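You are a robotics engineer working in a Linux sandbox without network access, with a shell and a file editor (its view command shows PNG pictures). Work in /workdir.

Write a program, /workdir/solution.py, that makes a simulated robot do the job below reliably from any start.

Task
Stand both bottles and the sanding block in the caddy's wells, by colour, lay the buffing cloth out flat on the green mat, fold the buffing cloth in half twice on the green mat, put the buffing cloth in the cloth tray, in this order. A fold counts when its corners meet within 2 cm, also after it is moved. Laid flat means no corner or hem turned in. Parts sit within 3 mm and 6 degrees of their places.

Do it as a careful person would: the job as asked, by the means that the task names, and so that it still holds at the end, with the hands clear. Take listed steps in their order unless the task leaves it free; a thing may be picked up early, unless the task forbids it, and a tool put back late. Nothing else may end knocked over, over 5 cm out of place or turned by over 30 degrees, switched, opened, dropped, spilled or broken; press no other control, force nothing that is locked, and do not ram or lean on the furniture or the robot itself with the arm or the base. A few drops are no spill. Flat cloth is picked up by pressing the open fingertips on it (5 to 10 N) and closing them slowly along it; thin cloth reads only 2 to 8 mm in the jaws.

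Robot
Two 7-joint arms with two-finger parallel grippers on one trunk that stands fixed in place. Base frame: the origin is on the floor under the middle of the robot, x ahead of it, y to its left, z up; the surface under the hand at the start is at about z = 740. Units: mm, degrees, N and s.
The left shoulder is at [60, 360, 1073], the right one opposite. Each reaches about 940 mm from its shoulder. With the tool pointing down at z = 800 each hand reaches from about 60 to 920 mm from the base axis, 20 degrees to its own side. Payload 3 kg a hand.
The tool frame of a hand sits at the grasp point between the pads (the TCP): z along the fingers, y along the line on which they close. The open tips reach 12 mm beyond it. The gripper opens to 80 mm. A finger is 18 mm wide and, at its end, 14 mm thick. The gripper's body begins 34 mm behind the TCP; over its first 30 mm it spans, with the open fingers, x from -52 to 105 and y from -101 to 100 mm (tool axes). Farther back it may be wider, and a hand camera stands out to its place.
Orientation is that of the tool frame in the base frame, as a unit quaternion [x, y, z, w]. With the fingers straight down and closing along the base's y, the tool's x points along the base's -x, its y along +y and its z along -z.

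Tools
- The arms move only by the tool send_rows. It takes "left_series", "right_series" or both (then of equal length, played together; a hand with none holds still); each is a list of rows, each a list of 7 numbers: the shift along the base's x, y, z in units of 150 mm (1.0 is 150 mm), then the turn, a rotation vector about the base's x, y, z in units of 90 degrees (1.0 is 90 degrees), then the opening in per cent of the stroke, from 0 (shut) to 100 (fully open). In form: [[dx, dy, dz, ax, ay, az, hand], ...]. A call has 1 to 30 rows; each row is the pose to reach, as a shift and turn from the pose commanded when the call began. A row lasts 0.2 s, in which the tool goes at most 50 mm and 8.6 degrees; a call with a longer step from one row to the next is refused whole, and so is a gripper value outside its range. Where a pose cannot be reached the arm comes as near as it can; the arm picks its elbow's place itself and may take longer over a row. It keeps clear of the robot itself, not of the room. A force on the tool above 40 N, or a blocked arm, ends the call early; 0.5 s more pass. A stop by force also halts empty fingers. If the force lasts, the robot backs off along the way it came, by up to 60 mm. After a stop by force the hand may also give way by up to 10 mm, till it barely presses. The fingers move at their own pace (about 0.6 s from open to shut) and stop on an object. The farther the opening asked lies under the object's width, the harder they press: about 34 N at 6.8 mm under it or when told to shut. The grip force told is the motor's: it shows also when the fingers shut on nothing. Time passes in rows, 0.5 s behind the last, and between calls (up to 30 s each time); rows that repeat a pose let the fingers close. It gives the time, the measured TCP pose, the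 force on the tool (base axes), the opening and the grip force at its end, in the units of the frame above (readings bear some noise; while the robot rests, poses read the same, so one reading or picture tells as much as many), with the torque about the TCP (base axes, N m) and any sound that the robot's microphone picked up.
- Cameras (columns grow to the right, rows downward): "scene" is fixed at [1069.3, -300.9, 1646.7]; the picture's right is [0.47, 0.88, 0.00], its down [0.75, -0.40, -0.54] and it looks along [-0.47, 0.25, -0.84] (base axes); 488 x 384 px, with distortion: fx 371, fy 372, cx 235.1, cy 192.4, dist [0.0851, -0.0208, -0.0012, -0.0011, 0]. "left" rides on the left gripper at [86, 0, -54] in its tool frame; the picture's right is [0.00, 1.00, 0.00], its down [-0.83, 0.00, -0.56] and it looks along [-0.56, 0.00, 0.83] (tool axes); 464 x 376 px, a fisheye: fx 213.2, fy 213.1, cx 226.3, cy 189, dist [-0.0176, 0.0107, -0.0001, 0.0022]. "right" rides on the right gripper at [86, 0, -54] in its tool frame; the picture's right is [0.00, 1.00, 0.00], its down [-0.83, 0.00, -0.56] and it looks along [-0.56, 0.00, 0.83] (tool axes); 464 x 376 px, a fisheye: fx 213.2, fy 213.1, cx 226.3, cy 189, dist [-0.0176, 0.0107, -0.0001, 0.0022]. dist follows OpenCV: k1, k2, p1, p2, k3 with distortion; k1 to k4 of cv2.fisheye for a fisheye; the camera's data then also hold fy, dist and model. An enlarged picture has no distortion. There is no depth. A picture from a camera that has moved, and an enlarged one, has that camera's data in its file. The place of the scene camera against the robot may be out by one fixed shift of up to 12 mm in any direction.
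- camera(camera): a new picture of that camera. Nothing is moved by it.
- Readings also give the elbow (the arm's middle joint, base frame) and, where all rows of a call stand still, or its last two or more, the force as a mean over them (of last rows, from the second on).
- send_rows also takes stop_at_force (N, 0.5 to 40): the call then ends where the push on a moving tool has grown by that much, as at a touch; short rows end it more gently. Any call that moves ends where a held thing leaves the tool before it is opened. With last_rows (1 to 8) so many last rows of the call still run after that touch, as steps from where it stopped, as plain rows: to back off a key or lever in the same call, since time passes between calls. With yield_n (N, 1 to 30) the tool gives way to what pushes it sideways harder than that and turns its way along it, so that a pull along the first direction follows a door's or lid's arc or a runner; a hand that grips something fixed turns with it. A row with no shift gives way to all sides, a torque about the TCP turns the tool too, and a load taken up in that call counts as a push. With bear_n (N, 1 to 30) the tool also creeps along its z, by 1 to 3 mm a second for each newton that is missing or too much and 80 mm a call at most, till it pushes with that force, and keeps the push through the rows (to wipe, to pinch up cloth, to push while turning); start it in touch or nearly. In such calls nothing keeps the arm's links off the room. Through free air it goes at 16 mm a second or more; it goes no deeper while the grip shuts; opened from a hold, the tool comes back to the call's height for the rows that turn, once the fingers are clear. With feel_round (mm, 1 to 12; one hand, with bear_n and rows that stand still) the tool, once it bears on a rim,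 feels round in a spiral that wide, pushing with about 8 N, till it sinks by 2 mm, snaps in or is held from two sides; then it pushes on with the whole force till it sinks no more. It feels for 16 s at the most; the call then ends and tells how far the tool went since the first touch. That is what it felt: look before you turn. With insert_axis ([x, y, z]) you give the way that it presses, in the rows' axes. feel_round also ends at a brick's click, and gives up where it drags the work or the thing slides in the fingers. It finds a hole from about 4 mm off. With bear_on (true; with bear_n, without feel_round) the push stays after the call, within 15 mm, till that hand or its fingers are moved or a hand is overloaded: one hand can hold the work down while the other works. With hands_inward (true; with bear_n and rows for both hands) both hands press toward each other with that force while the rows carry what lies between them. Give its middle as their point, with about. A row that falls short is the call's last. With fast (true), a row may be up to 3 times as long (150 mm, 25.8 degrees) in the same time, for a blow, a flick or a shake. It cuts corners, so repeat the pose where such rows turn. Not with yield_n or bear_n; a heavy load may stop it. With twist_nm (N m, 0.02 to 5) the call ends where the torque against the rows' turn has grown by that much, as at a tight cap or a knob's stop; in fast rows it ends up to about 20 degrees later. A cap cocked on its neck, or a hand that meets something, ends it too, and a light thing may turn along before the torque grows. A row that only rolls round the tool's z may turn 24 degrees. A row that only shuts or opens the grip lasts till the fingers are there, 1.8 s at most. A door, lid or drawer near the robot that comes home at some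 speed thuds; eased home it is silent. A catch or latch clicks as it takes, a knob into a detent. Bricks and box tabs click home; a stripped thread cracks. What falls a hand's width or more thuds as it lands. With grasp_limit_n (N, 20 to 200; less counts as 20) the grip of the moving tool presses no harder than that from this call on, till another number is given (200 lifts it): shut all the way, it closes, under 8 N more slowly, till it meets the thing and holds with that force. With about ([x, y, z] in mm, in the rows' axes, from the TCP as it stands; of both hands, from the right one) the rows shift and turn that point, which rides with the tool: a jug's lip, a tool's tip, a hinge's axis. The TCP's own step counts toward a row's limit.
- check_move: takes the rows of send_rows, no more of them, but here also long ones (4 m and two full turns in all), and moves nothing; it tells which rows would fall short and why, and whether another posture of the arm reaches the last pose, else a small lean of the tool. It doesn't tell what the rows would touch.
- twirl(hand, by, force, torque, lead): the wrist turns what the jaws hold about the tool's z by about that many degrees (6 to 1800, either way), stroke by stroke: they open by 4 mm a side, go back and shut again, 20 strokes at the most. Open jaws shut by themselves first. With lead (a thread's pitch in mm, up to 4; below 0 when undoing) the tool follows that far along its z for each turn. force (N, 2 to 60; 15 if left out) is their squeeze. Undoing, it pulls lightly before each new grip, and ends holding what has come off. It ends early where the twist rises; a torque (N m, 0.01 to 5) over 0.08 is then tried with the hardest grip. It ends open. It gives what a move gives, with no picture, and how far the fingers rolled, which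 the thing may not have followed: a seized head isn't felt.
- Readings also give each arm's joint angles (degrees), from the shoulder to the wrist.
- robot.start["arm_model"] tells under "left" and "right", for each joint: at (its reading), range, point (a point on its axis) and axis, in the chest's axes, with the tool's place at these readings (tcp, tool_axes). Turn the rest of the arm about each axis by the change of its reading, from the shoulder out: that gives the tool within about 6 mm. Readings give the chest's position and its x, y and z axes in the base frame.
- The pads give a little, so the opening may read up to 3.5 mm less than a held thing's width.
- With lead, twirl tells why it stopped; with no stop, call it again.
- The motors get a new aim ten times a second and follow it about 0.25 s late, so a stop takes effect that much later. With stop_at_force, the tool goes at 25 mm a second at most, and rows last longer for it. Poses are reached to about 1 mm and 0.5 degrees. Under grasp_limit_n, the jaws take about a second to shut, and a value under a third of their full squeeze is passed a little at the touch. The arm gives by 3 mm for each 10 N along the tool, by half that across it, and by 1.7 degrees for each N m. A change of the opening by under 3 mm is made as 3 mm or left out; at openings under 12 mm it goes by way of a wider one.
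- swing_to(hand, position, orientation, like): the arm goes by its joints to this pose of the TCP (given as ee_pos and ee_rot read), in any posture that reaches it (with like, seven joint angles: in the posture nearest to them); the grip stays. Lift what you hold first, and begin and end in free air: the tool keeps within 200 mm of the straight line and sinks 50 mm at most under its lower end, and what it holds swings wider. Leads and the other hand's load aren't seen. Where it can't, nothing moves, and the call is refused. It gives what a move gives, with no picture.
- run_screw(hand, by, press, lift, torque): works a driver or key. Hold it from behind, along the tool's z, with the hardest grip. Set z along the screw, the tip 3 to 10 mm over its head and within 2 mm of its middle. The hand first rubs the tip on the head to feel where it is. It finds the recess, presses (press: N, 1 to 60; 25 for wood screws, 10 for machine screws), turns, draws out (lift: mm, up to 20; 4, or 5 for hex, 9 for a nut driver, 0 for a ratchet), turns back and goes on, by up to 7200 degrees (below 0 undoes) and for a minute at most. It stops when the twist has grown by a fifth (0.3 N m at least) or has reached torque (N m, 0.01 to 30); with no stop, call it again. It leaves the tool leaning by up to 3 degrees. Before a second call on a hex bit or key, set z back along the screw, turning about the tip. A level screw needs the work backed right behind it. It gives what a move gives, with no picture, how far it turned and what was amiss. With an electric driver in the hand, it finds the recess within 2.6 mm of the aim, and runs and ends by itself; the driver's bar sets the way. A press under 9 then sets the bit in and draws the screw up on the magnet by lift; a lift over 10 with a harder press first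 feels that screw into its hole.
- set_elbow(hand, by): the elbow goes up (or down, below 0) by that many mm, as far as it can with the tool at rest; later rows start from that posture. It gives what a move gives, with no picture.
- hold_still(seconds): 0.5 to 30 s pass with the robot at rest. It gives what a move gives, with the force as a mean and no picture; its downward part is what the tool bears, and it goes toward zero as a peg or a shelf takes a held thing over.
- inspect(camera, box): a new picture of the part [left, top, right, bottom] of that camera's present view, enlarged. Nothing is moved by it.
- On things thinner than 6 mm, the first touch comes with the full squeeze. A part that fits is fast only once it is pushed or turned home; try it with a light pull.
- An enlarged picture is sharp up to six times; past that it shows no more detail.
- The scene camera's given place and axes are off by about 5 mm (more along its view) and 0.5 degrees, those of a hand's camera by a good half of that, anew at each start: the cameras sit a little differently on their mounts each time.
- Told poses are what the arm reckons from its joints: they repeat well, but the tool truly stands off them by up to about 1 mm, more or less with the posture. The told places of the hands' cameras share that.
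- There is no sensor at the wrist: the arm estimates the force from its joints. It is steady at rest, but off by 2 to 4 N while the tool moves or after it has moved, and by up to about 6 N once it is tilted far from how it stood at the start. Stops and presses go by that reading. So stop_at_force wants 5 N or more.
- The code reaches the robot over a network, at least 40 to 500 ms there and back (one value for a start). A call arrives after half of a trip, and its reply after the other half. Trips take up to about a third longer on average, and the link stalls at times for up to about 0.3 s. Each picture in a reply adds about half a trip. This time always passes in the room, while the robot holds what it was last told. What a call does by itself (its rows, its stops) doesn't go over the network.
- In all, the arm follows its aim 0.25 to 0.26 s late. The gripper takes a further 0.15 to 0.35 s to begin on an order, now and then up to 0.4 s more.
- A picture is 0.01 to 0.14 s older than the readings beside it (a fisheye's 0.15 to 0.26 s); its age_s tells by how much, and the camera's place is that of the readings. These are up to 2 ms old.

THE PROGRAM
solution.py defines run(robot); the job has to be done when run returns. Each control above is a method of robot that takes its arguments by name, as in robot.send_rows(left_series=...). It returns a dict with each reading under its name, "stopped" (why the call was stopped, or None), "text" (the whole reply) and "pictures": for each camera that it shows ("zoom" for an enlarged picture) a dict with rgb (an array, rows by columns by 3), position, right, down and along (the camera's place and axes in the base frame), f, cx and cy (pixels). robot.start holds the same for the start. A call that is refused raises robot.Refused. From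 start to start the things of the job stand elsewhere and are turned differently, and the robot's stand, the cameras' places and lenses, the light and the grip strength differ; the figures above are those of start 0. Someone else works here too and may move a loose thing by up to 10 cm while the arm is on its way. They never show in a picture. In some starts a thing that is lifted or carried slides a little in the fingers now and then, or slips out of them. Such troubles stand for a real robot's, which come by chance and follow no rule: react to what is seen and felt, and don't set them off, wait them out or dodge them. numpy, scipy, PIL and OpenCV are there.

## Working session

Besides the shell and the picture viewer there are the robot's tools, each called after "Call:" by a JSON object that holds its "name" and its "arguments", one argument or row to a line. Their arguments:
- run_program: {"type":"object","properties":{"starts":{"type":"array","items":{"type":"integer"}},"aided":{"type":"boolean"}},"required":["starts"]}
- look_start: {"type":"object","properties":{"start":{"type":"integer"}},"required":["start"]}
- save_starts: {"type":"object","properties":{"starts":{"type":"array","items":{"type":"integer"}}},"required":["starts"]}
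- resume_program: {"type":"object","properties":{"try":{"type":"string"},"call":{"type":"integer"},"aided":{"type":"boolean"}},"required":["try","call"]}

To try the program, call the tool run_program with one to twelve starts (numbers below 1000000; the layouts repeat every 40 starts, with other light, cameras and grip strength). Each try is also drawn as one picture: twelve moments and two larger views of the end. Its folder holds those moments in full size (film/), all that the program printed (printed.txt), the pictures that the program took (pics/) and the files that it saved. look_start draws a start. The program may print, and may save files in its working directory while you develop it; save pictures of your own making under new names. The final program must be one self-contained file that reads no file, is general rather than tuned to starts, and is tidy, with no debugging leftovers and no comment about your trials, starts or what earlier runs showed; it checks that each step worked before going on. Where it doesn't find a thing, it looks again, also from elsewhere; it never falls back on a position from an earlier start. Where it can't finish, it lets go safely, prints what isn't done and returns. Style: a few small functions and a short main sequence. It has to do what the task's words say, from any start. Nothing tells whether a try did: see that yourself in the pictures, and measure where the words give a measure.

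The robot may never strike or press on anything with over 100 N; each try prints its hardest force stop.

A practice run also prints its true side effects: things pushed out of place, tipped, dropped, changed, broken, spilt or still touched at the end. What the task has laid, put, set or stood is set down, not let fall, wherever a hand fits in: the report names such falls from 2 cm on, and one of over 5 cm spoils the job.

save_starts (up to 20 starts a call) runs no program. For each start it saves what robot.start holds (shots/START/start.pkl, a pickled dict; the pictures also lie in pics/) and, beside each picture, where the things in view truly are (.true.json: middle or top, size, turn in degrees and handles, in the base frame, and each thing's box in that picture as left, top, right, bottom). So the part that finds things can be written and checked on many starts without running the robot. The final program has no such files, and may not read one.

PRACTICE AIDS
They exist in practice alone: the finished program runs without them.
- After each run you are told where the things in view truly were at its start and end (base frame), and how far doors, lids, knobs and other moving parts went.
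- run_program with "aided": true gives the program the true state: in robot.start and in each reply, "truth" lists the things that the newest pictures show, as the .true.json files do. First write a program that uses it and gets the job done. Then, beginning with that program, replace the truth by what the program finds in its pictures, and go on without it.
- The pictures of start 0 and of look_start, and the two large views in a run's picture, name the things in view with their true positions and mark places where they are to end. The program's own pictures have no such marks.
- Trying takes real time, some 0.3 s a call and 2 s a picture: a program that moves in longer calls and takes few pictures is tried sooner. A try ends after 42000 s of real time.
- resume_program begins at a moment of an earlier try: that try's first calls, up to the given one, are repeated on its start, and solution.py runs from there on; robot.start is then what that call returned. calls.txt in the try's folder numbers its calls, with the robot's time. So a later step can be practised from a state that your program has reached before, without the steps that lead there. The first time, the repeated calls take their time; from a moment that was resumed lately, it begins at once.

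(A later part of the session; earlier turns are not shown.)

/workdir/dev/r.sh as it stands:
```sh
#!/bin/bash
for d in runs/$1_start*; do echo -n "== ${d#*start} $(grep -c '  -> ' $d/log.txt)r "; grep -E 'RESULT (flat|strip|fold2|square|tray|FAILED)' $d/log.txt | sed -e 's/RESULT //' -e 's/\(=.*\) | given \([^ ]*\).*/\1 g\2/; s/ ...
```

Call:
{"name": "run_program", "arguments": {
  "starts": [0,1,2,3,4,5,7,8,9,10,11,14],
  "aided": true
}}

```text
start 0: the program ran to its end; ended at 598 s after 268 calls; force stops 1, the hardest at 83 N; side effects: none; picture: runs/156_start0/film.png
truly, at the start (base frame, mm): polish bottle middle [852.0, -316.0, 790.0], turned -155.0 degrees; sealant bottle middle [525.0, -319.0, 786.0], turned 58.0 degrees; sanding block middle [676.0, -437.0, 763.0], turned -91.0 degrees; buffing cloth middle [568.0, 45.0, 763.0], its own corners [[608.0, -19.0, 743.0], [663.0, 52.0, 767.0], [519.0, 28.0, 743.0], [504.0, -41.0, 753.0]], 22% lying open; green mat top [609.0, -15.0, 742.0], turned 90.0 degrees; cloth tray top [691.0, 353.0, 744.0], turned 73.0 degrees; polishing caddy middle [680.0, -285.0, 754.0], turned -180.0 degrees; red plug middle [583.0, -530.0, 746.0], turned 90.0 degrees; right lamp cluster middle [485.0, -601.0, 804.0], turned 90.0 degrees; red plug middle [583.0, -580.0, 746.0], turned 90.0 degrees; red test lead middle [702.0, -555.0, 742.0]; cloth tray middle [691.0, 353.0, 752.0], turned 73.0 degrees; blue plug middle [583.0, -630.0, 746.0], turned 90.0 degrees; blue plug middle [583.0, -680.0, 746.0], turned 90.0 degrees
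truly, at the end (base frame, mm): polish bottle middle [742.0, -285.0, 798.0], turned -51.0 degrees; sealant bottle middle [684.0, -285.0, 794.0], turned 30.0 degrees; sanding block middle [623.0, -286.0, 771.0], turned 1.0 degrees; buffing cloth middle [516.0, -61.0, 748.0], its own corners [[452.0, -143.0, 754.0], [454.0, -149.0, 751.0], [454.0, -147.0, 744.0], [429.0, -24.0, 743.0]], 32% lying open; green mat top [609.0, -15.0, 742.0], turned 90.0 degrees; cloth tray top [691.0, 353.0, 744.0], turned 73.0 degrees; right lamp cluster middle [485.0, -601.0, 804.0], turned 90.0 degrees
The job is not done: time

start 1: the program ran to its end; ended at 835 s after 366 calls; force stops 1, the hardest at 53 N; side effects: none; picture: runs/156_start1/film.png
truly, at the start (base frame, mm): polish bottle middle [469.0, 362.0, 790.0], turned 165.0 degrees; sealant bottle middle [713.0, 391.0, 786.0], turned 54.0 degrees; sanding block middle [623.0, 385.0, 763.0], turned 14.0 degrees; buffing cloth middle [671.0, 64.0, 763.0], its own corners [[608.0, 93.0, 746.0], [598.0, 2.0, 760.0], [724.0, 95.0, 743.0], [688.0, 166.0, 743.0]], 23% lying open; green mat top [676.0, 40.0, 742.0], turned -90.0 degrees; cloth tray top [654.0, -304.0, 744.0], turned -99.0 degrees; blue test lead middle [590.0, 681.0, 742.0]; cloth tray middle [654.0, -304.0, 752.0], turned -99.0 degrees; red test lead middle [590.0, 581.0, 742.0]
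truly, at the end (base frame, mm): polish bottle middle [546.0, 311.0, 798.0], turned 177.0 degrees; sealant bottle middle [604.0, 310.0, 794.0], turned 83.0 degrees; sanding block middle [667.0, 309.0, 771.0], turned -1.0 degrees; buffing cloth middle [647.0, -315.0, 751.0], its own corners [[584.0, -255.0, 759.0], [609.0, -250.0, 747.0], [589.0, -243.0, 749.0], [593.0, -235.0, 765.0]], 26% lying open; green mat top [676.0, 40.0, 742.0], turned -90.0 degrees; cloth tray top [654.0, -304.0, 744.0], turned -99.0 degrees

start 2: the program ran to its end; ended at 727 s after 295 calls; force stops 1, the hardest at 49 N; side effects: none; picture: runs/156_start2/film.png
truly, at the start (base frame, mm): polish bottle middle [721.0, -370.0, 790.0], turned 135.0 degrees; sealant bottle middle [567.0, -362.0, 786.0], turned -12.0 degrees; sanding block middle [612.0, -292.0, 763.0], turned 175.0 degrees; buffing cloth middle [644.0, 59.0, 766.0], its own corners [[698.0, 51.0, 743.0], [709.0, 137.0, 757.0], [622.0, 4.0, 762.0], [640.0, -50.0, 743.0]], 21% lying open; green mat top [634.0, 75.0, 742.0], turned 92.0 degrees; cloth tray top [601.0, 428.0, 744.0], turned 91.0 degrees; right lamp cluster middle [525.0, -514.0, 804.0], turned 92.0 degrees; red plug middle [621.0, -441.0, 746.0], turned 92.0 degrees; cloth tray middle [601.0, 428.0, 752.0], turned 91.0 degrees; polishing caddy middle [711.0, -193.0, 754.0], turned -178.0 degrees; red plug middle [622.0, -491.0, 746.0], turned 92.0 degrees; blue plug middle [623.0, -541.0, 746.0], turned 92.0 degrees; red test lead middle [740.0, -463.0, 742.0]
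truly, at the end (base frame, mm): polish bottle middle [774.0, -191.0, 798.0], turned 123.0 degrees; sealant bottle middle [716.0, -193.0, 794.0], turned 98.0 degrees; sanding block middle [653.0, -194.0, 771.0], turned -178.0 degrees; buffing cloth middle [549.0, 18.0, 749.0], its own corners [[491.0, -67.0, 746.0], [468.0, 40.0, 744.0], [499.0, -78.0, 743.0], [503.0, -79.0, 746.0]], 32% lying open; green mat top [634.0, 75.0, 742.0], turned 92.0 degrees; cloth tray top [601.0, 428.0, 744.0], turned 91.0 degrees; right lamp cluster middle [525.0, -514.0, 804.0], turned 92.0 degrees; wiring chart middle [367.0, -723.0, 930.0], turned 92.0 degrees
The job is not done: time

start 3: the program ran to its end; ended at 986 s after 364 calls; force stops 1, the hardest at 51 N; side effects: none; picture: runs/156_start3/film.png
truly, at the start (base frame, mm): polish bottle middle [803.0, -377.0, 790.0], turned 156.0 degrees; sealant bottle middle [525.0, -371.0, 786.0], turned -92.0 degrees; sanding block middle [627.0, -382.0, 763.0], turned -106.0 degrees; buffing cloth middle [662.0, -13.0, 762.0], its own corners [[716.0, -37.0, 743.0], [752.0, 25.0, 758.0], [599.0, -42.0, 743.0], [603.0, -103.0, 747.0]], 23% lying open; green mat top [650.0, -18.0, 742.0], turned 93.0 degrees; cloth tray top [747.0, 351.0, 744.0], turned 92.0 degrees; wiring chart middle [407.0, -824.0, 930.0], turned 93.0 degrees; right lamp cluster middle [559.0, -609.0, 804.0], turned 93.0 degrees; breakout box middle [562.0, -815.0, 786.0], turned 93.0 degrees; cloth tray middle [747.0, 351.0, 752.0], turned 92.0 degrees
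truly, at the end (base frame, mm): polish bottle middle [798.0, -280.0, 798.0], turned 116.0 degrees; sealant bottle middle [740.0, -283.0, 794.0], turned -133.0 degrees; sanding block middle [679.0, -287.0, 771.0], turned -177.0 degrees; buffing cloth middle [663.0, 91.0, 757.0], its own corners [[482.0, 31.0, 743.0], [661.0, 113.0, 743.0], [839.0, 154.0, 749.0], [632.0, 11.0, 743.0]], 29% lying open; green mat top [650.0, -18.0, 742.0], turned 93.0 degrees; cloth tray top [747.0, 351.0, 744.0], turned 92.0 degrees; right lamp cluster middle [559.0, -609.0, 804.0], turned 93.0 degrees
The job is not done: time

start 4: the program ran to its end; ended at 893 s after 402 calls; force stops 0; side effects: none; picture: runs/156_start4/film.png
truly, at the start (base frame, mm): polish bottle middle [500.0, 271.0, 790.0], turned -180.0 degrees; sealant bottle middle [717.0, 332.0, 786.0], turned 171.0 degrees; sanding block middle [834.0, 325.0, 763.0], turned 152.0 degrees; buffing cloth middle [665.0, 28.0, 765.0], its own corners [[630.0, 94.0, 743.0], [582.0, 19.0, 763.0], [744.0, 19.0, 743.0], [751.0, 83.0, 754.0]], 23% lying open; green mat top [695.0, -17.0, 742.0], turned -94.0 degrees; cloth tray top [596.0, -376.0, 744.0], turned -103.0 degrees; polishing caddy middle [645.0, 258.0, 754.0], turned -4.0 degrees; cloth tray middle [596.0, -376.0, 752.0], turned -103.0 degrees; red test lead middle [644.0, 529.0, 742.0]; red plug middle [760.0, 495.0, 746.0], turned -94.0 degrees
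truly, at the end (base frame, mm): polish bottle middle [583.0, 262.0, 798.0], turned -157.0 degrees; sealant bottle middle [642.0, 258.0, 794.0], turned 175.0 degrees; sanding block middle [702.0, 254.0, 771.0], turned -4.0 degrees; buffing cloth middle [588.0, -393.0, 752.0], its own corners [[559.0, -307.0, 748.0], [558.0, -303.0, 748.0], [518.0, -360.0, 761.0], [534.0, -319.0, 745.0]], 23% lying open; green mat top [695.0, -17.0, 742.0], turned -94.0 degrees; cloth tray top [596.0, -376.0, 744.0], turned -103.0 degrees

start 5: the program ran to its end; ended at 1043 s after 393 calls; force stops 0; side effects: none; picture: runs/156_start5/film.png
truly, at the start (base frame, mm): polish bottle middle [763.0, -383.0, 790.0], turned -50.0 degrees; sealant bottle middle [537.0, -292.0, 786.0], turned -34.0 degrees; sanding block middle [659.0, -336.0, 763.0], turned -30.0 degrees; buffing cloth middle [646.0, 117.0, 762.0], its own corners [[696.0, 48.0, 743.0], [738.0, 115.0, 757.0], [568.0, 120.0, 743.0], [608.0, 59.0, 754.0]], 24% lying open; green mat top [686.0, 50.0, 742.0], turned 86.0 degrees; cloth tray top [773.0, 383.0, 744.0], turned 80.0 degrees; right lamp cluster middle [518.0, -525.0, 804.0], turned 86.0 degrees; red plug middle [621.0, -462.0, 746.0], turned 86.0 degrees; cloth tray middle [773.0, 383.0, 752.0], turned 80.0 degrees; polishing caddy middle [736.0, -225.0, 754.0], turned 176.0 degrees; red plug middle [617.0, -512.0, 746.0], turned 86.0 degrees
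truly, at the end (base frame, mm): polish bottle middle [798.0, -230.0, 798.0], turned -75.0 degrees; sealant bottle middle [740.0, -224.0, 794.0], turned -82.0 degrees; sanding block middle [679.0, -221.0, 771.0], turned -4.0 degrees; buffing cloth middle [680.0, 57.0, 745.0], its own corners [[807.0, -102.0, 752.0], [530.0, -71.0, 743.0], [547.0, 217.0, 749.0], [829.0, 181.0, 751.0]], 95% lying open; green mat top [686.0, 50.0, 742.0], turned 86.0 degrees; cloth tray top [773.0, 383.0, 744.0], turned 80.0 degrees; right lamp cluster middle [518.0, -525.0, 804.0], turned 86.0 degrees; wiring chart middle [339.0, -717.0, 930.0], turned 86.0 degrees
The job is not done: time

start 7: the program ran to its end; ended at 652 s after 318 calls; force stops 0; side effects: none; picture: runs/156_start7/film.png
truly, at the start (base frame, mm): polish bottle middle [906.0, -379.0, 790.0], turned 58.0 degrees; sealant bottle middle [674.0, -315.0, 786.0], turned 119.0 degrees; sanding block middle [645.0, -244.0, 763.0], turned -7.0 degrees; buffing cloth middle [686.0, 74.0, 761.0], its own corners [[751.0, 57.0, 743.0], [772.0, 139.0, 759.0], [653.0, 61.0, 759.0], [629.0, -25.0, 752.0]], 23% lying open; green mat top [705.0, 66.0, 742.0], turned 96.0 degrees; cloth tray top [700.0, 440.0, 744.0], turned 76.0 degrees; wiring chart middle [498.0, -750.0, 930.0], turned 96.0 degrees; cloth tray middle [700.0, 440.0, 752.0], turned 76.0 degrees; right lamp cluster middle [640.0, -529.0, 804.0], turned 96.0 degrees; breakout box middle [653.0, -734.0, 786.0], turned 96.0 degrees
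truly, at the end (base frame, mm): polish bottle middle [865.0, -189.0, 798.0], turned 128.0 degrees; sealant bottle middle [806.0, -196.0, 794.0], turned 95.0 degrees; sanding block middle [744.0, -202.0, 771.0], turned 6.0 degrees; buffing cloth middle [703.0, 450.0, 750.0], its own corners [[612.0, 406.0, 752.0], [626.0, 390.0, 746.0], [637.0, 372.0, 745.0], [612.0, 434.0, 745.0]], 28% lying open; green mat top [705.0, 66.0, 742.0], turned 96.0 degrees; cloth tray top [700.0, 440.0, 744.0], turned 76.0 degrees; wiring chart middle [498.0, -750.0, 930.0], turned 96.0 degrees; right lamp cluster middle [640.0, -529.0, 804.0], turned 96.0 degrees

start 8: the program ran to its end; ended at 289 s after 132 calls; force stops 0; side effects: none; picture: runs/156_start8/film.png
truly, at the start (base frame, mm): polish bottle middle [382.0, 305.0, 790.0], turned 10.0 degrees; sealant bottle middle [747.0, 486.0, 786.0], turned 31.0 degrees; sanding block middle [571.0, 453.0, 763.0], turned -23.0 degrees; buffing cloth middle [795.0, 211.0, 761.0], its own corners [[737.0, 230.0, 743.0], [708.0, 159.0, 754.0], [852.0, 227.0, 746.0], [837.0, 322.0, 754.0]], 24% lying open; green mat top [728.0, 127.0, 742.0], turned -80.0 degrees; cloth tray top [667.0, -244.0, 744.0], turned -74.0 degrees; polishing caddy middle [614.0, 381.0, 754.0], turned 10.0 degrees; red test lead middle [548.0, 644.0, 742.0]; red plug middle [670.0, 639.0, 746.0], turned -80.0 degrees
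truly, at the end (base frame, mm): polish bottle middle [576.0, 361.0, 802.0], turned 51.0 degrees; sealant bottle middle [614.0, 383.0, 796.0], turned 55.0 degrees; sanding block middle [671.0, 391.0, 771.0], turned 9.0 degrees; buffing cloth middle [795.0, 211.0, 761.0], its own corners [[737.0, 230.0, 743.0], [708.0, 159.0, 754.0], [852.0, 227.0, 746.0], [837.0, 322.0, 754.0]], 24% lying open; green mat top [728.0, 127.0, 742.0], turned -80.0 degrees; cloth tray top [667.0, -244.0, 744.0], turned -74.0 degrees
The job is not done: not in the caddy: sealant bottle, polish bottle

start 9: the program ran to its end; ended at 807 s after 336 calls; force stops 1, the hardest at 47 N; side effects: none; picture: runs/156_start9/film.png
truly, at the start (base frame, mm): polish bottle middle [442.0, 392.0, 790.0], turned 20.0 degrees; sealant bottle middle [742.0, 475.0, 786.0], turned -79.0 degrees; sanding block middle [531.0, 466.0, 763.0], turned 99.0 degrees; buffing cloth middle [697.0, 166.0, 764.0], its own corners [[642.0, 178.0, 743.0], [634.0, 95.0, 753.0], [737.0, 210.0, 743.0], [690.0, 285.0, 751.0]], 21% lying open; green mat top [695.0, 104.0, 742.0], turned -82.0 degrees; cloth tray top [690.0, -249.0, 744.0], turned -79.0 degrees; blue test lead middle [515.0, 725.0, 742.0]; red test lead middle [529.0, 626.0, 742.0]; cloth tray middle [690.0, -249.0, 752.0], turned -79.0 degrees; blue plug middle [629.0, 766.0, 746.0], turned -82.0 degrees; green plug middle [622.0, 816.0, 746.0], turned -82.0 degrees; blue plug middle [636.0, 717.0, 746.0], turned -82.0 degrees
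truly, at the end (base frame, mm): polish bottle middle [525.0, 353.0, 798.0], turned 59.0 degrees; sealant bottle middle [583.0, 361.0, 794.0], turned -42.0 degrees; sanding block middle [644.0, 370.0, 771.0], turned -172.0 degrees; buffing cloth middle [696.0, -251.0, 750.0], its own corners [[625.0, -212.0, 766.0], [624.0, -202.0, 759.0], [629.0, -183.0, 751.0], [626.0, -178.0, 745.0]], 26% lying open; green mat top [695.0, 104.0, 742.0], turned -82.0 degrees; cloth tray top [690.0, -249.0, 744.0], turned -79.0 degrees

start 10: the program ran to its end; ended at 803 s after 353 calls; force stops 1, the hardest at 53 N; side effects: none; picture: runs/156_start10/film.png
truly, at the start (base frame, mm): polish bottle middle [723.0, -358.0, 790.0], turned -23.0 degrees; sealant bottle middle [512.0, -224.0, 786.0], turned -68.0 degrees; sanding block middle [518.0, -330.0, 763.0], turned 68.0 degrees; buffing cloth middle [532.0, 72.0, 763.0], its own corners [[583.0, 62.0, 743.0], [606.0, 138.0, 762.0], [506.0, 39.0, 754.0], [528.0, -27.0, 746.0]], 21% lying open; green mat top [627.0, 96.0, 742.0], turned 87.0 degrees; cloth tray top [695.0, 418.0, 744.0], turned 85.0 degrees; polishing caddy middle [680.0, -178.0, 754.0], turned 177.0 degrees; red plug middle [568.0, -417.0, 746.0], turned 87.0 degrees; right lamp cluster middle [466.0, -481.0, 804.0], turned 87.0 degrees; red plug middle [565.0, -467.0, 746.0], turned 87.0 degrees; red test lead middle [685.0, -449.0, 742.0]; blue plug middle [562.0, -517.0, 746.0], turned 87.0 degrees; cloth tray middle [695.0, 418.0, 752.0], turned 85.0 degrees; blue test lead middle [679.0, -549.0, 742.0]; blue plug middle [559.0, -566.0, 746.0], turned 87.0 degrees; green plug middle [556.0, -616.0, 746.0], turned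 87.0 degrees
truly, at the end (base frame, mm): polish bottle middle [742.0, -182.0, 798.0], turned -43.0 degrees; sealant bottle middle [684.0, -177.0, 794.0], turned -118.0 degrees; sanding block middle [623.0, -175.0, 771.0], turned -3.0 degrees; buffing cloth middle [690.0, 427.0, 749.0], its own corners [[618.0, 355.0, 748.0], [611.0, 363.0, 745.0], [618.0, 377.0, 752.0], [610.0, 365.0, 751.0]], 26% lying open; green mat top [627.0, 96.0, 742.0], turned 87.0 degrees; cloth tray top [695.0, 418.0, 744.0], turned 85.0 degrees; right lamp cluster middle [466.0, -481.0, 804.0], turned 87.0 degrees; wiring chart middle [290.0, -675.0, 930.0], turned 87.0 degrees

start 11: the program ran to its end; ended at 240 s after 117 calls; force stops 0; side effects: none; picture: runs/156_start11/film.png
truly, at the start (base frame, mm): polish bottle middle [938.0, -283.0, 790.0], turned -44.0 degrees; sealant bottle middle [469.0, -95.0, 786.0], turned 95.0 degrees; sanding block middle [856.0, -231.0, 763.0], turned -79.0 degrees; buffing cloth middle [661.0, 138.0, 764.0], its own corners [[701.0, 85.0, 743.0], [754.0, 136.0, 759.0], [579.0, 119.0, 743.0], [617.0, 55.0, 746.0]], 23% lying open; green mat top [698.0, 151.0, 742.0], turned 88.0 degrees; cloth tray top [759.0, 524.0, 744.0], turned 113.0 degrees; wiring chart middle [382.0, -629.0, 930.0], turned 88.0 degrees; breakout box middle [537.0, -635.0, 786.0], turned 88.0 degrees; left lamp cluster middle [539.0, -840.0, 804.0], turned 88.0 degrees; green plug middle [646.0, -563.0, 746.0], turned 88.0 degrees; right lamp cluster middle [552.0, -430.0, 804.0], turned 88.0 degrees; blue plug middle [648.0, -513.0, 746.0], turned 88.0 degrees; blue plug middle [649.0, -463.0, 746.0], turned 88.0 degrees; cloth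 tray middle [759.0, 524.0, 752.0], turned 113.0 degrees; red plug middle [651.0, -413.0, 746.0], turned 88.0 degrees
truly, at the end (base frame, mm): polish bottle middle [823.0, -124.0, 799.0], turned 22.0 degrees; sealant bottle middle [778.0, -126.0, 803.0], turned -41.0 degrees; sanding block middle [701.0, -119.0, 771.0], turned -2.0 degrees; buffing cloth middle [661.0, 138.0, 764.0], its own corners [[701.0, 85.0, 743.0], [754.0, 136.0, 759.0], [579.0, 119.0, 743.0], [617.0, 55.0, 746.0]], 23% lying open; green mat top [698.0, 151.0, 742.0], turned 88.0 degrees; cloth tray top [759.0, 524.0, 744.0], turned 113.0 degrees; wiring chart middle [382.0, -629.0, 930.0], turned 88.0 degrees; right lamp cluster middle [552.0, -430.0, 804.0], turned 88.0 degrees
The job is not done: not in the caddy: sealant bottle

start 14: the program ran to its end; ended at 603 s after 295 calls; force stops 0; side effects: none; picture: runs/156_start14/film.png
truly, at the start (base frame, mm): polish bottle middle [871.0, -199.0, 790.0], turned -47.0 degrees; sealant bottle middle [648.0, -206.0, 786.0], turned 137.0 degrees; sanding block middle [717.0, -303.0, 763.0], turned -109.0 degrees; buffing cloth middle [632.0, 199.0, 761.0], its own corners [[674.0, 166.0, 743.0], [711.0, 243.0, 762.0], [582.0, 173.0, 743.0], [610.0, 106.0, 743.0]], 22% lying open; green mat top [709.0, 166.0, 742.0], turned 81.0 degrees; cloth tray top [820.0, 501.0, 744.0], turned 94.0 degrees; red plug middle [605.0, -339.0, 746.0], turned 81.0 degrees; right lamp cluster middle [498.0, -394.0, 804.0], turned 81.0 degrees; red plug middle [598.0, -388.0, 746.0], turned 81.0 degrees; red test lead middle [719.0, -382.0, 742.0]; polishing caddy middle [738.0, -111.0, 754.0], turned 171.0 degrees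; blue plug middle [590.0, -438.0, 746.0], turned 81.0 degrees; blue test lead middle [704.0, -481.0, 742.0]; blue plug middle [583.0, -487.0, 746.0], turned 81.0 degrees; green plug middle [575.0, -537.0, 746.0], turned 81.0 degrees; breakout box middle [458.0, -595.0, 786.0], turned 81.0 degrees
truly, at the end (base frame, mm): polish bottle middle [800.0, -122.0, 798.0], turned -19.0 degrees; sealant bottle middle [743.0, -113.0, 794.0], turned 83.0 degrees; sanding block middle [681.0, -103.0, 771.0], turned -9.0 degrees; buffing cloth middle [819.0, 524.0, 749.0], its own corners [[754.0, 468.0, 761.0], [753.0, 451.0, 752.0], [752.0, 452.0, 750.0], [760.0, 442.0, 745.0]], 26% lying open; green mat top [709.0, 166.0, 742.0], turned 81.0 degrees; cloth tray top [820.0, 501.0, 744.0], turned 94.0 degrees; wiring chart middle [305.0, -572.0, 930.0], turned 81.0 degrees; right lamp cluster middle [498.0, -394.0, 804.0], turned 81.0 degrees; breakout box middle [458.0, -595.0, 786.0], turned 81.0 degrees
```

```bash
cd /workdir && dev/r.sh 156
```

```text
== 0 3r F0.96@161;A 3,-4,0;A 15,6,-8;A 21,7,-8;B 2,-7,5;B 1,-0,6;fold2 right 3 0 10.4 45 @ 263;FAILED the cloth is not folded in half;
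== 1 5r F0.99@211;A -2,-16,0;A 24,8,0;B 6,12,6;B 9,13,6;fold2 left 3 0 4.0 40 @ 300;SQ 10,13,6 21,-13,8 0,-3,30 =28/32 g8,14;SQ 10,13,1 37,1,-1 22,4,23 =37/37 g5,13;SQ 5,18,-2 20,15,8 6,21,17 =25/28 g6,13;T 9,19,2 27,16,11 6,14,23 =31/33 g-10,10;T 1,21,2 10,20,18 -12,23,12 =25/28 g-10,10;
== 10 7r F0.99@201;A 6,-9,-5;A 22,10,-10;B 4,-16,5;B 0,-2,3;fold2 right 6 0 3.0 45 @ 300;SQ 3,-4,5 -14,8,5 -11,0,4 =21/21 g-1,-1;SQ 8,-6,1 -4,8,2 0,2,2 =18/18 g-1,-1;SQ 9,-7,1 -3,5,2 1,-2,3 =17/17 g-1,-1;T 7,-8,3 -2,1,6 -15,-6,7 =22/22 g-14,-10;
== 11 0r 
== 14 3r F0.95@142;A 6,9,4;A 11,9,0;A 11,9,0;A 12,10,0;B 3,3,7;fold2 left 2 0 3.6 45 @ 237;SQ 4,2,5 10,1,10 -3,-6,32 =14/33 g0,5;SQ 14,0,0 34,2,0 33,-2,13 =34/35 g-1,5;SQ 4,3,1 21,8,5 -0,7,14 =22/23 g-1,5;T 4,-1,5 17,-7,9 3,-10,16 =18/20 g-21,5;T -11,7,5 -10,6,7 -27,3,16 =27/31 g-21,5;
== 2 4r F0.98@202;A 0,-7,9;A 19,5,9;B 1,-5,3;fold2 right 3 0 9.6 45 @ 289;FAILED the cloth is not folded in half;
== 3 21r FAILED time;
== 4 8r F0.94@230;A 10,12,17;A 18,13,15;B 23,-20,-9;B 7,-1,0;B 7,-0,1;fold2 right 3 0 12.2 45 @ 330;SQ 9,-2,0 19,-10,-1 8,-2,14 =21/21 g2,3;SQ 4,0,1 11,-5,0 -15,6,11 =29/31 g1,3;T 2,-4,1 23,-1,-2 -15,0,17 =38/42 g-31,3;T -0,-4,1 -1,8,-2 -48,7,15 =49/51 g-31,3;T -0,-4,1 -2,9,-2 -52,8,15 =53/55 g-31,3;T -3,-3,0 -25,14,-3 -69,10,13 =70/71 g-31,3;
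== 5 16r FAILED time;
== 7 3r F0.96@153;A 3,-2,2;A 16,7,-1;A 17,6,-1;B -1,-6,2;B -3,-0,2;fold2 left 3 0 8.7 45 @ 256;SQ -1,-0,2 9,3,8 9,-4,8 =11/13 g-2,-1;SQ -1,-0,2 9,3,7 7,-5,7 =10/12 g-2,-1;T 0,1,2 10,-1,12 -7,-2,11 =17/17 g-45,14;T -11,9,1 -18,20,12 -38,22,6 =44/45 g-45,14;T -18,12,1 -33,26,7 -61,27,0 =67/67 g-45,14;
== 8 0r 
== 9 4r F0.95@192;A 16,-14,1;A 32,7,0;B -1,-7,6;B -2,-4,5;fold2 right 3 0 3.1 45 @ 293;SQ -2,-4,3 -8,5,14 -3,-2,23 =11/23 g-1,2;T -0,-6,5 -16,0,16 -11,-5,21 =17/24 g-42,12;T -5,-3,6 -24,4,14 -34,3,21 =34/40 g-42,12;
```

```bash
cd /workdir && cat src/a_core.py src/c2_parts.py
```

```text
import itertools
from functools import partial

import cv2
import numpy as np
from scipy import ndimage, optimize
from scipy.spatial.transform import Rotation as Rot

HANDS = ('left', 'right')
SIDE = {'left': 1, 'right': -1}
OTHER = {'left': 'right', 'right': 'left'}
SHOULDER = {h: np.array([60.0, 360.0 * SIDE[h], 1073.0]) for h in HANDS}
UPPER_ARM, FOREARM = 327.0, 393.0
ARM_SPAN = 703.0        # shoulder to wrist, a little short of the stretched arm
TIP = 12.0              # fingertips beyond the TCP
BENCH = 740.0
MAT, MAT_SIZE = 742.0, (380.0, 400.0)
CLOTH = 296.0           # side of the square cloth
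HALF = CLOTH / 2
TRAY_SIZE, TRAY_FLOOR, TRAY_RIM = 210.0, 744.0, 765.0
CLEAR = 1190.0          # TCP height above everything on the bench
LENS = np.array([86.0, 0.0, -54.0])     # hand camera in the tool frame
BODY = np.array([[(-23, -102, -105), (23, 102, -34)],       # boxes round the gripper, its camera and the wrist
                 [(-53, -24, -105), (105, 24, -49)], [(-62, -62, -280), (62, 62, -105)]])


class Failed(Exception):
    """A step could not be done."""


def require(condition, problem):
    if not condition:
        raise Failed(problem)


# ---------------------------------------------------------------- geometry

def first(entry):
    return entry[0]


def norm(v):
    return float(np.linalg.norm(v))


def unit(v):
    return np.asarray(v, float) / (norm(v) + 1e-9)


def wrap(angle, period=360):
    return (angle + period / 2) % period - period / 2


def heading(v):
    return float(np.degrees(np.arctan2(v[1], v[0])))


def way(angle):
    return np.array([np.cos(np.radians(angle)), np.sin(np.radians(angle))])


def left_of(v):
    return np.array([-v[1], v[0]])


class Rect:
    """A rectangle on the bench; its axis u points away from the robot, v to the left."""

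    def __init__(self, centre, angle, size):
        quarter = round(angle / 90)
        self.centre, self.angle = np.asarray(centre[:2], float), angle - 90 * quarter
        self.size = np.array(size[::-1] if quarter % 2 else size, float)
        self.axes = np.array([way(self.angle), way(self.angle + 90)])

    def at(self, u, v):
        return self.centre + np.array([u, v]) @ self.axes

    def local(self, xy):
        return (np.asarray(xy) - self.centre) @ self.axes.T

    def inset(self, xy):
        """How far inside the border points lie."""
        return (self.size / 2 - np.abs(self.local(xy))).min(-1)


def pose(xy, z, yaw=0.0, lean=(0, 0), gap=80.0):
    """A hand's pose: place, turn about the vertical, the way the fingers lean (degrees), opening."""
    return np.array([xy[0], xy[1], z, yaw, lean[0], lean[1], gap], float)


def changed(q, xy=None, z=None, yaw=None, lean=None, gap=None):
    q = q.copy()
    for where, value in ((slice(0, 2), xy), (2, z), (3, yaw), (slice(4, 6), lean), (6, gap)):
        if value is not None:
            q[where] = value
    return q


def tool_rot(q):
    return (Rot.from_rotvec([q[5], -q[4], 0], degrees=True) * Rot.from_euler('z', q[3], degrees=True)
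            * Rot.from_quat([0, 1, 0, 0]))


def finger_way(q):
    tilt = np.radians(np.hypot(q[4], q[5]))
    return np.array([*unit(q[4:6]) * np.sin(tilt), -np.cos(tilt)])


def outward(hand, xy):
    return unit(np.asarray(xy[:2]) - SHOULDER[hand][:2])


def nearer_hand(xy):
    return 'left' if xy[1] > 0 else 'right'


def stretch(hand, q):
    """Distance from the shoulder to the wrist that a pose needs."""
    axis = finger_way(q)
    v = q[:3] - 207 * axis - SHOULDER[hand]
    along = v @ axis
    return float(np.hypot(along, norm(v - along * axis) - 88))


def wrist_bend(hand, q):
    """Angle between the forearm and the fingers; near zero the wrist would have to spin round."""
    lean = q[4:6] @ outward(hand, q)
    wrist = [norm(q[:2] - SHOULDER[hand][:2]), q[2] - SHOULDER[hand][2]] + 207 * way(90 + lean) - 88 * way(lean)
    cosine = (norm(wrist) ** 2 + FOREARM ** 2 - UPPER_ARM ** 2) / (2 * norm(wrist) * FOREARM)
    return 78 + heading(wrist) - np.degrees(np.arccos(min(cosine, 1))) - lean


def body_height(q):
    """How high the lowest point of the hand, fingers apart, is over the bench."""
    return q[2] - BENCH + (BODY * tool_rot(q).as_matrix()[2]).min(1).sum(1).min()


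def leaned_out(hand, q, span=ARM_SPAN):
    """The pose with the fingers leaning outward as far as the arm's length calls for, and lifted if it has to be."""
    best = q
    for extra in range(1, 60):
        if stretch(hand, best) <= span:
            break
        trial = changed(q, lean=q[4:6] + extra * outward(hand, q))
        if stretch(hand, trial) > stretch(hand, best):
            break
        best = trial
    return q if best is q else changed(best, z=q[2] + max(0, 8 - body_height(best)))


def easy_yaw(hand, xy):
    """The yaw at which the last joint is in the middle of its range."""
    return heading(outward(hand, xy)) - 45 * SIDE[hand]


def yaw_for(hand, xy, yaw, period=360):
    return easy_yaw(hand, xy) + wrap(yaw - easy_yaw(hand, xy), period)


def clearance(q, points):
    """How near the hand comes to any of the points and, fingers apart, to the bench."""
    local = (points - q[:3]) @ tool_rot(q).as_matrix()
    local[:, 1] = np.abs(local[:, 1])
    pad = q[6] / 2
    boxes = np.array([[(-9, pad, -12), (9, pad + 15, TIP)], [(-12, pad, -34), (12, pad + 28, -12)], *BODY])
    outside = np.maximum(boxes[:, None, 0] - local, local - boxes[:, None, 1])
    return float(min(body_height(q), (np.linalg.norm(np.maximum(outside, 0), axis=2) + np.minimum(outside.max(2), 0)).min()))


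def awkwardness(hand, q, obstacles):
    """A cost that is small for a roomy pose in easy reach, and over 100 for one that cannot be taken."""
    room, far = clearance(q, obstacles), stretch(hand, q)
    twist = abs(q[3] - easy_yaw(hand, q))
    return (max(0, 20 - room) + 30 * max(0, 6 - room) + 0.2 * max(0, far - ARM_SPAN + 25) + 20 * max(0, far - ARM_SPAN)
            + 0.02 * twist + 4 * max(0, twist - 140) + 2 * max(0, 18 - wrist_bend(hand, q)))


# ---------------------------------------------------------------- the arms

def row(position, rotation, q):
    """The row that takes a hand from a position and rotation to a pose."""
    return [*((q[:3] - position) / 150).tolist(), *((tool_rot(q) * rotation.inv()).as_rotvec(degrees=True) / 90).tolist(),
            float(np.clip(q[6] / 0.8, 0, 100))]


class Rig:
    """Moves the hands through absolute poses and keeps the newest readings."""

    def __init__(self, robot):
        self.robot = robot
        self.read = robot.start
        self.mount = {h: np.zeros(6) for h in HANDS}
        self.obstacles = np.zeros((1, 3))
        self.aim = {h: self.measured(h, min(self.opening(h), 80.0)) for h in HANDS}

    def pos(self, hand):
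        return np.array(self.read[hand + '_ee_pos'], float)

    def rot(self, hand):
        return Rot.from_quat(self.read[hand + '_ee_rot'])

    def opening(self, hand):
        return float(self.read[hand + '_opening'])

    def measured(self, hand, gap):
        p, axis = self.pos(hand), self.rot(hand).apply([0, 0, 1])
        q = pose(p, p[2], 0, unit(axis[:2]) * np.degrees(np.arccos(np.clip(-axis[2], -1, 1))), gap)
        roll = (tool_rot(q).inv() * self.rot(hand)).as_rotvec(degrees=True)[2]
        return changed(q, yaw=yaw_for(hand, p, -roll))

    def trace(self, ways, step, span):
        """Poses, one a row, along straight lines through each hand's waypoints."""
        now = {h: self.measured(h, self.aim[h][6]) for h in ways}
        rows = {h: [] for h in ways}
        for i in range(max(len(w) for w in ways.values())):
            goal = {h: w[min(i, len(w) - 1)] for h, w in ways.items()}
            part = np.linspace(0, 1, 41)
            fine = {h: np.array([leaned_out(h, now[h] + (goal[h] - now[h]) * t, span) if t else now[h] for t in part])
                    for h in ways}
            cost = np.full(40, 1e-4)
            for path in fine.values():
                d = np.diff(path, axis=0)
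                turn = np.hypot(d[:, 3], np.hypot(d[:, 4], d[:, 5])) + 0.3 * np.hypot(d[:, 4], d[:, 5])
                cost = np.maximum(cost, np.maximum(np.linalg.norm(d[:, :3], axis=1) / step, turn / 7.8))
            run = np.r_[0, np.cumsum(cost)]
            marks = np.linspace(0, run[-1], int(np.ceil(run[-1])) + 1)[1:]
            for h, path in fine.items():
                rows[h] += list(np.array([np.interp(marks, run, column) for column in path.T]).T)
                now[h] = path[-1]
        return rows

    def move(self, ways, step=45.0, hold=0, exact=False, **options):
        """ways: {hand: [pose, ...]}. Unless exact, far hands lean outward. Returns why it was stopped, or None."""
        rows = {h: r + [r[-1]] * hold for h, r in self.trace(ways, step, np.inf if exact else ARM_SPAN).items()}
        for h in ways:
            least = min(1, clearance(self.measured(h, self.aim[h][6]), self.obstacles) - 1)
            if min(clearance(q, self.obstacles) for q in rows[h]) < least:
                log('  NO ROOM', h, min(rows[h], key=lambda q: clearance(q, self.obstacles)).round().tolist())
                return 'no room'
        base = {h: (self.pos(h), self.rot(h)) for h in ways}
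        self.aim.update({h: w[-1].copy() for h, w in ways.items()})
        for begin in range(0, len(next(iter(rows.values()))), 30):
            series = {}
            for h in ways:
                part, (p, r) = rows[h][begin:begin + 30], base[h]
                series[h + '_series'] = [row(p, r, q) for q in part]
                base[h] = (part[-1][:3], tool_rot(part[-1]))
            self.read = self.robot.send_rows(**series, **options)
            if self.read['stopped'] or any(norm(self.pos(h) - base[h][0]) > 9 for h in ways):
                return self.read['stopped'] or 'out of reach'
        return None

    def rise(self, hand, z):
        return self.move({hand: [changed(self.measured(hand, self.aim[hand][6]), z=z)]}, step=25, exact=True)

    def settle(self, hand, elbow=0):
        """In free air, swings an arm that is wound up or short of its aim into a plain posture,
        with the elbow this far inward."""
        joints, q = self.read[hand + '_joint angles'], leaned_out(hand, self.aim[hand])
        if abs(joints[2] + elbow) > 18 or abs(joints[4]) > 80 or norm(self.pos(hand) - q[:3]) > 9:
            out = heading(outward(hand, q))
            plain = [elbow - SIDE[hand] * out, joints[1], -elbow, joints[3], 0, 70, float(SIDE[hand] * (q[3] - out))]
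            t = self.read['t']  # DBG
            try:
                self.read = self.robot.swing_to(hand=hand, position=q[:3].tolist(),
                                                orientation=tool_rot(q).as_quat().tolist(), like=plain)
            except self.robot.Refused:
                self.aim[hand] = self.measured(hand, q[6])
            log('settle', hand, joints, '->', self.read[hand + '_joint angles'], round(self.read['t'] - t, 1), self.read['stopped'])

    def grip(self, hands, gaps, **options):
        """Takes the fingers through these openings, a row each, with the hands at rest."""
        rows = [[0, 0, 0, 0, 0, 0, float(g / 0.8)] for g in gaps]
        self.read = self.robot.send_rows(**{h + '_series': rows for h in hands}, **options)
        for h in hands:
            self.aim[h][6] = gaps[-1]
        return self.read['stopped']


def parked(hand):
    return pose((440, 420 * SIDE[hand]), CLEAR)


def park(rig, hands=HANDS):
    rig.move({h: [changed(rig.aim[h], z=max(rig.aim[h][2], 950)), parked(h)] for h in hands})
    for hand in hands:
        rig.settle(hand)


def make_way(rig, hand):
    """Parks the other hand, unless it is parked."""
    if norm(rig.aim[OTHER[hand]][:3] - parked(OTHER[hand])[:3]) > 1:
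        park(rig, [OTHER[hand]])


# ---------------------------------------------------------------- filling the caddy

PLAY = 22.0             # by which the open fingers are wider than a part
SLIDE = 21.0            # room under a carried part, which may slide in the fingers


def holding(hand, shape, place, yaw, tilt, depth):
    """The pose that holds a part at a place; the fingers tilt about the line on which they close."""
    width = shape.size[1 if shape.round or abs(wrap(yaw - place[3], 180)) < 45 else 0]
    return pose(place, place[2] + shape.top - depth, yaw_for(hand, place, yaw), tilt * way(yaw), width + PLAY)


def easiest(hand, poses, obstacles):
    return min(((awkwardness(hand, q, obstacles), q) for q in poses), key=lambda e: e[0])


def best_grasp(hand, part, seat, obstacles):
    """The cost and the two poses of the best way to take a part and to seat it."""
    shape, options = part.shape, []
    grips = [(range(0, 360, 15), d) for d in (28, 21)] if shape.round else [((0, 180), 9), ((90, 270), 9)]
    for tilt in (0, -12, 12, -24, 24, -36, 36, -45, -54):
        if options and min(o[0] for o in options) < abs(tilt) / 3:
            break
        for rank, (turns, depth) in enumerate(grips):
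            (to_take, take), (to_give, give) = (
                easiest(hand, [holding(hand, shape, p, p[3] + turn, tilt, depth) for turn in turns], obstacles)
                for p in (part.place, seat))
            options.append((to_take + to_give + abs(tilt) / 3 + 8 * rank, take, give))
    return min(options, key=lambda o: o[0])


def surroundings(part, parts, caddy, clutter, seated=()):
    """Points over all that stands round a part, with some of the others thought of as seated."""
    others = [p for p in parts if p is not part]
    return np.vstack([clutter] + [put(p.sleeve[1::2], caddy) for p in others]
                     + [put(p.shape.skin, p.seat(caddy) if p in seated else p.place) for p in others])


def next_part(hand, parts, loose, caddy, clutter):
    """Picks the order that leaves the hand most room. Returns its first part with its cost and poses."""
    orders = [[(p, frozenset(order[:i])) for i, p in enumerate(order)] for order in itertools.permutations(loose)]
    plans = {(p, done): best_grasp(hand, p, p.seat(caddy), surroundings(p, parts, caddy, clutter, done))
             for p, done in set(itertools.chain(*orders))}
    order = min(orders, key=lambda steps: sum(plans[s][0] for s in steps))
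    log('order', [(s[0].name, round(plans[s][0])) for s in order])
    return (order[0][0], *plans[order[0]])


def grips(rig, hand, q):
    """Whether the fingers press on a thing as wide as the one that a pose was made for."""
    return abs(rig.opening(hand) + 1 - (q[6] - PLAY)) < 5 and rig.read[hand + '_gripper_force'] > 8


def take_part(rig, hand, part, q):
    """Hovers over a part, makes sure that it is still there, and grips it."""
    rig.move({hand: [changed(q, z=BENCH + 290), changed(q, z=BENCH + 180)]})
    if not rig.move({hand: [changed(q, z=BENCH + part.shape.top + 28)]}, hold=2, exact=True, stop_at_force=12):
        cam = picture(rig, hand)
        score, place = fit_part(cam, colour_mask(cam['rgb'], part.colour), part.shape, part.place)
        turn = 0 if part.shape.round else place[3] - part.place[3]
        log('hover', part.name, (place - part.place).round(1), round(score, 2), q.round())
        dbg_pic(rig, 'hover')
        q = changed(q, xy=put(q[:3] - part.place[:3], [*place[:3], turn])[:2], yaw=q[3] + turn,
                    lean=q[4:6] @ way(q[3]) * way(q[3] + turn))
        if (score > 0.5 and norm(place[:2] - part.place[:2]) < 14
                and not rig.move({hand: [q]}, step=20, exact=True, stop_at_force=10)):
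            rig.grip([hand], [q[6] - PLAY + 4, 0, 0])
            log('grip', rig.opening(hand), rig.read[hand + '_gripper_force'], rig.pos(hand))
            if grips(rig, hand, q):
                return True
            rig.grip([hand], [q[6]])
    rig.rise(hand, BENCH + 180)
    return False


def carry_way(start, goal, vias, obstacles):
    """Poses that carry an upright part by way of some points, no higher than what is in the way calls for."""
    corners = np.array([start[:2], *vias, goal[:2]])
    run = np.r_[0, np.cumsum(np.linalg.norm(np.diff(corners, axis=0), axis=1))]
    tilt, foot = goal[4:6] @ way(goal[3]), min(start[2], goal[2])
    path, lifts = [], []
    for t in np.linspace(0, 1, 3 + int(max(abs(goal[3] - start[3]) / 7, run[-1] / 22))):
        yaw = start[3] + t * (goal[3] - start[3])
        q = pose([np.interp(t * run[-1], run, c) for c in corners.T], foot, yaw, tilt * way(yaw), 0)
        lift = max([BENCH, *obstacles[np.linalg.norm(obstacles[:, :2] - q[:2], axis=1) < 42, 2]]) - BENCH + SLIDE
        while lift < 130 and clearance(changed(q, z=foot + lift, gap=goal[6] - PLAY), obstacles) < 9:
            lift += 12
        path.append(q)
        lifts.append(min(lift, 150))
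    lifts[0], lifts[-1] = max(lifts[0], start[2] - foot), max(lifts[-1], WELL_RIM - BENCH + SLIDE)
    return [changed(q, z=foot + lift) for q, lift in zip(path, ndimage.maximum_filter1d(lifts, 3))]


def lower_part(rig, hand, goal):
    """Lowers the held part till it stands, feeling for the hole if it meets a rim. Tells whether it went down."""
    def height():
        return rig.pos(hand)[2] - goal[2]

    if rig.move({hand: [changed(goal, z=goal[2] + 20 + SLIDE, gap=0)]}, step=20, exact=True) or not grips(rig, hand, goal):
        return False
    rig.move({hand: [changed(goal, z=goal[2] - 2, gap=0)]}, step=5, exact=True, stop_at_force=8)
    log('seat', (rig.pos(hand) - goal[:3]).round(1), rig.read[hand + '_ft_force'])
    for _ in range(2):
        if 3 < height() < 19 and grips(rig, hand, goal):
            rig.move({hand: [changed(rig.measured(hand, 0), z=goal[2] - 1)]}, step=3, exact=True, stop_at_force=10)
            log('pushed', (rig.pos(hand) - goal[:3]).round(1))
    if 13 < height() < 26 and grips(rig, hand, goal):
        rig.grip([hand], [0] * 3, bear_n=10, feel_round=6, insert_axis=[0, 0, -1])
        log('felt', (rig.pos(hand) - goal[:3]).round(1))
    return height() <= 13


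def release_part(rig, hand):
    rig.grip([hand], [min(rig.opening(hand) + 16, 80)])
    rig.rise(hand, max(rig.pos(hand)[2], BENCH + 170))


def seat_part(rig, hand, part, take, give, beside, obstacles):
    """Takes a part into its well from the side; one that will not go in is stood back on the bench."""
    if not take_part(rig, hand, part, take):
        return
    start, gate = rig.aim[hand], give[:2] + 75 * beside
    detour = 90 * left_of(unit(gate - start[:2]))
    path = min((carry_way(start, give, vias, obstacles) for vias in
                ([], [gate], *([(start[:2] + gate) / 2 + k * detour, gate] for k in (-1, 1)))),
               key=lambda poses: sum(q[2] - start[2] + 10 for q in poses))
    stopped = rig.move({hand: path}, step=28, exact=True)
    log('carried', [int(q[2] - start[2]) for q in path], rig.opening(hand))
    if (stopped or not lower_part(rig, hand, give)) and grips(rig, hand, give):
        reached = np.argmin([norm(q[:2] - rig.pos(hand)[:2]) for q in path])
        rig.move({hand: [changed(q, z=q[2] + 10) for q in path[reached::-1]]}, step=28, exact=True)
        rig.move({hand: [start]}, step=5, exact=True, stop_at_force=8)
    part.dropped |= not grips(rig, hand, give)
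    release_part(rig, hand)


def stand_up(rig, hand, part, obstacles):
    """Takes a fallen part near its top, turns it upright and sets it down."""
    shape, place = part.shape, part.place
    reach = shape.size[0] / 2 - 9
    xy, low, high = place[:2] + reach * way(place[3]), max(shape.top / 2, shape.top - 9 - 20 * (len(shape.pieces) > 1)), shape.size[0] - 9
    spots = [xy] + [xy + 60 * way(a) for a in range(0, 360, 60)]
    options = []
    for flip, tilt in itertools.product((1, -1), (10, 20, 28, 36, 45)):
        yaw, gap = place[3] + 90 - 90 * flip, shape.size[1] + PLAY
        after = flip * min(90 - tilt, 62 if high < 50 else 80)
        take = pose(xy, BENCH + low, yaw_for(hand, xy, yaw), -flip * tilt * way(yaw), gap)
        cost, give = easiest(hand, [pose(s, BENCH + high + 1, yaw_for(hand, s, a), after * way(a), gap)
                                    for s in spots if np.linalg.norm(obstacles[:, :2] - s, axis=1).min() > 55 or s is xy
                                    for a in heading(flip * outward(hand, s)) + np.arange(-60, 61, 20)], obstacles)
        options.append((cost + awkwardness(hand, take, obstacles) + 0.3 * abs(after) + 90 - tilt - abs(after), take, give))
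    cost, take, give = min(options, key=lambda o: o[0])
    log('stand up', round(cost), take.round(), give.round())
    if cost < 300 and take_part(rig, hand, part, take):
        take = rig.aim[hand]
        tilts = np.linspace(take[4:6] @ way(take[3]), give[4:6] @ way(give[3]), 20)
        path = [changed(q, z=BENCH + 210, lean=t * way(q[3]), gap=0) for q, t in zip(np.linspace(take, give, 20), tilts)]
        if not rig.move({hand: path + [changed(give, z=give[2] + 70, gap=0)]}, exact=True):
            rig.move({hand: [changed(give, z=give[2] - 3, gap=0)]}, step=5, exact=True, stop_at_force=6)
        log('stood', rig.pos(hand) - give[:3])
        release_part(rig, hand)


def fill_caddy(rig, mat, tray):
    """Stands the three parts in their wells. Returns points all over the filled caddy."""
    side = -np.sign(mat.local(tray.centre)[1])
    hand, around = 'left' if side > 0 else 'right', mat.at(0, side * 310)
    parts = make_parts()
    loose, misses, calibrated = parts, 0, False
    for attempt in range(16):
        cam = look_over_parts(rig, hand, around, misses)
        dbg_pic(rig, 'wide')
        caddy = spot_caddy(cam, parts, around)
        misses += 1
        if misses > 7:
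            break
        if caddy is None:
            continue
        around = (mat.at(0, side * 330) + caddy[:2]) / 2
        if not calibrated:
            calibrated = calibrate(rig, hand, parts, caddy)
            cam = remounted(cam, rig.mount[hand])
        caddy, loose = check_caddy(rig, hand, parts, caddy)
        sleeves = np.vstack([put(p.sleeve[1::2], caddy) for p in parts])
        if not loose:
            return np.vstack([put(p.shape.skin, p.place) for p in parts] + [sleeves])
        if not all(spot_part(cam, p, caddy) for p in loose):
            continue
        misses, clutter = 0, spot_clutter(cam, caddy, mat)
        if parts[0] in loose and parts[0].dropped:
            find_block_top(rig, hand, parts[0])
        rig.settle(hand, ELBOW_IN)
        fallen, upright = ([p for p in loose if p.shape.fallen == state] for state in (True, False))
        part, cost, take, give = next_part(hand, parts, upright, caddy, clutter) if upright else [np.inf] * 4
        if fallen and cost > 100:
            part = fallen[attempt % len(fallen)]
        obstacles = np.vstack([surroundings(part, parts, caddy, clutter), sleeves])
        if part.shape.fallen:
            stand_up(rig, hand, part, obstacles)
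        else:
            seat_part(rig, hand, part, take, give, side * mat.axes[1], obstacles)
    raise Failed('not in the caddy: ' + ', '.join(p.name for p in loose))
```

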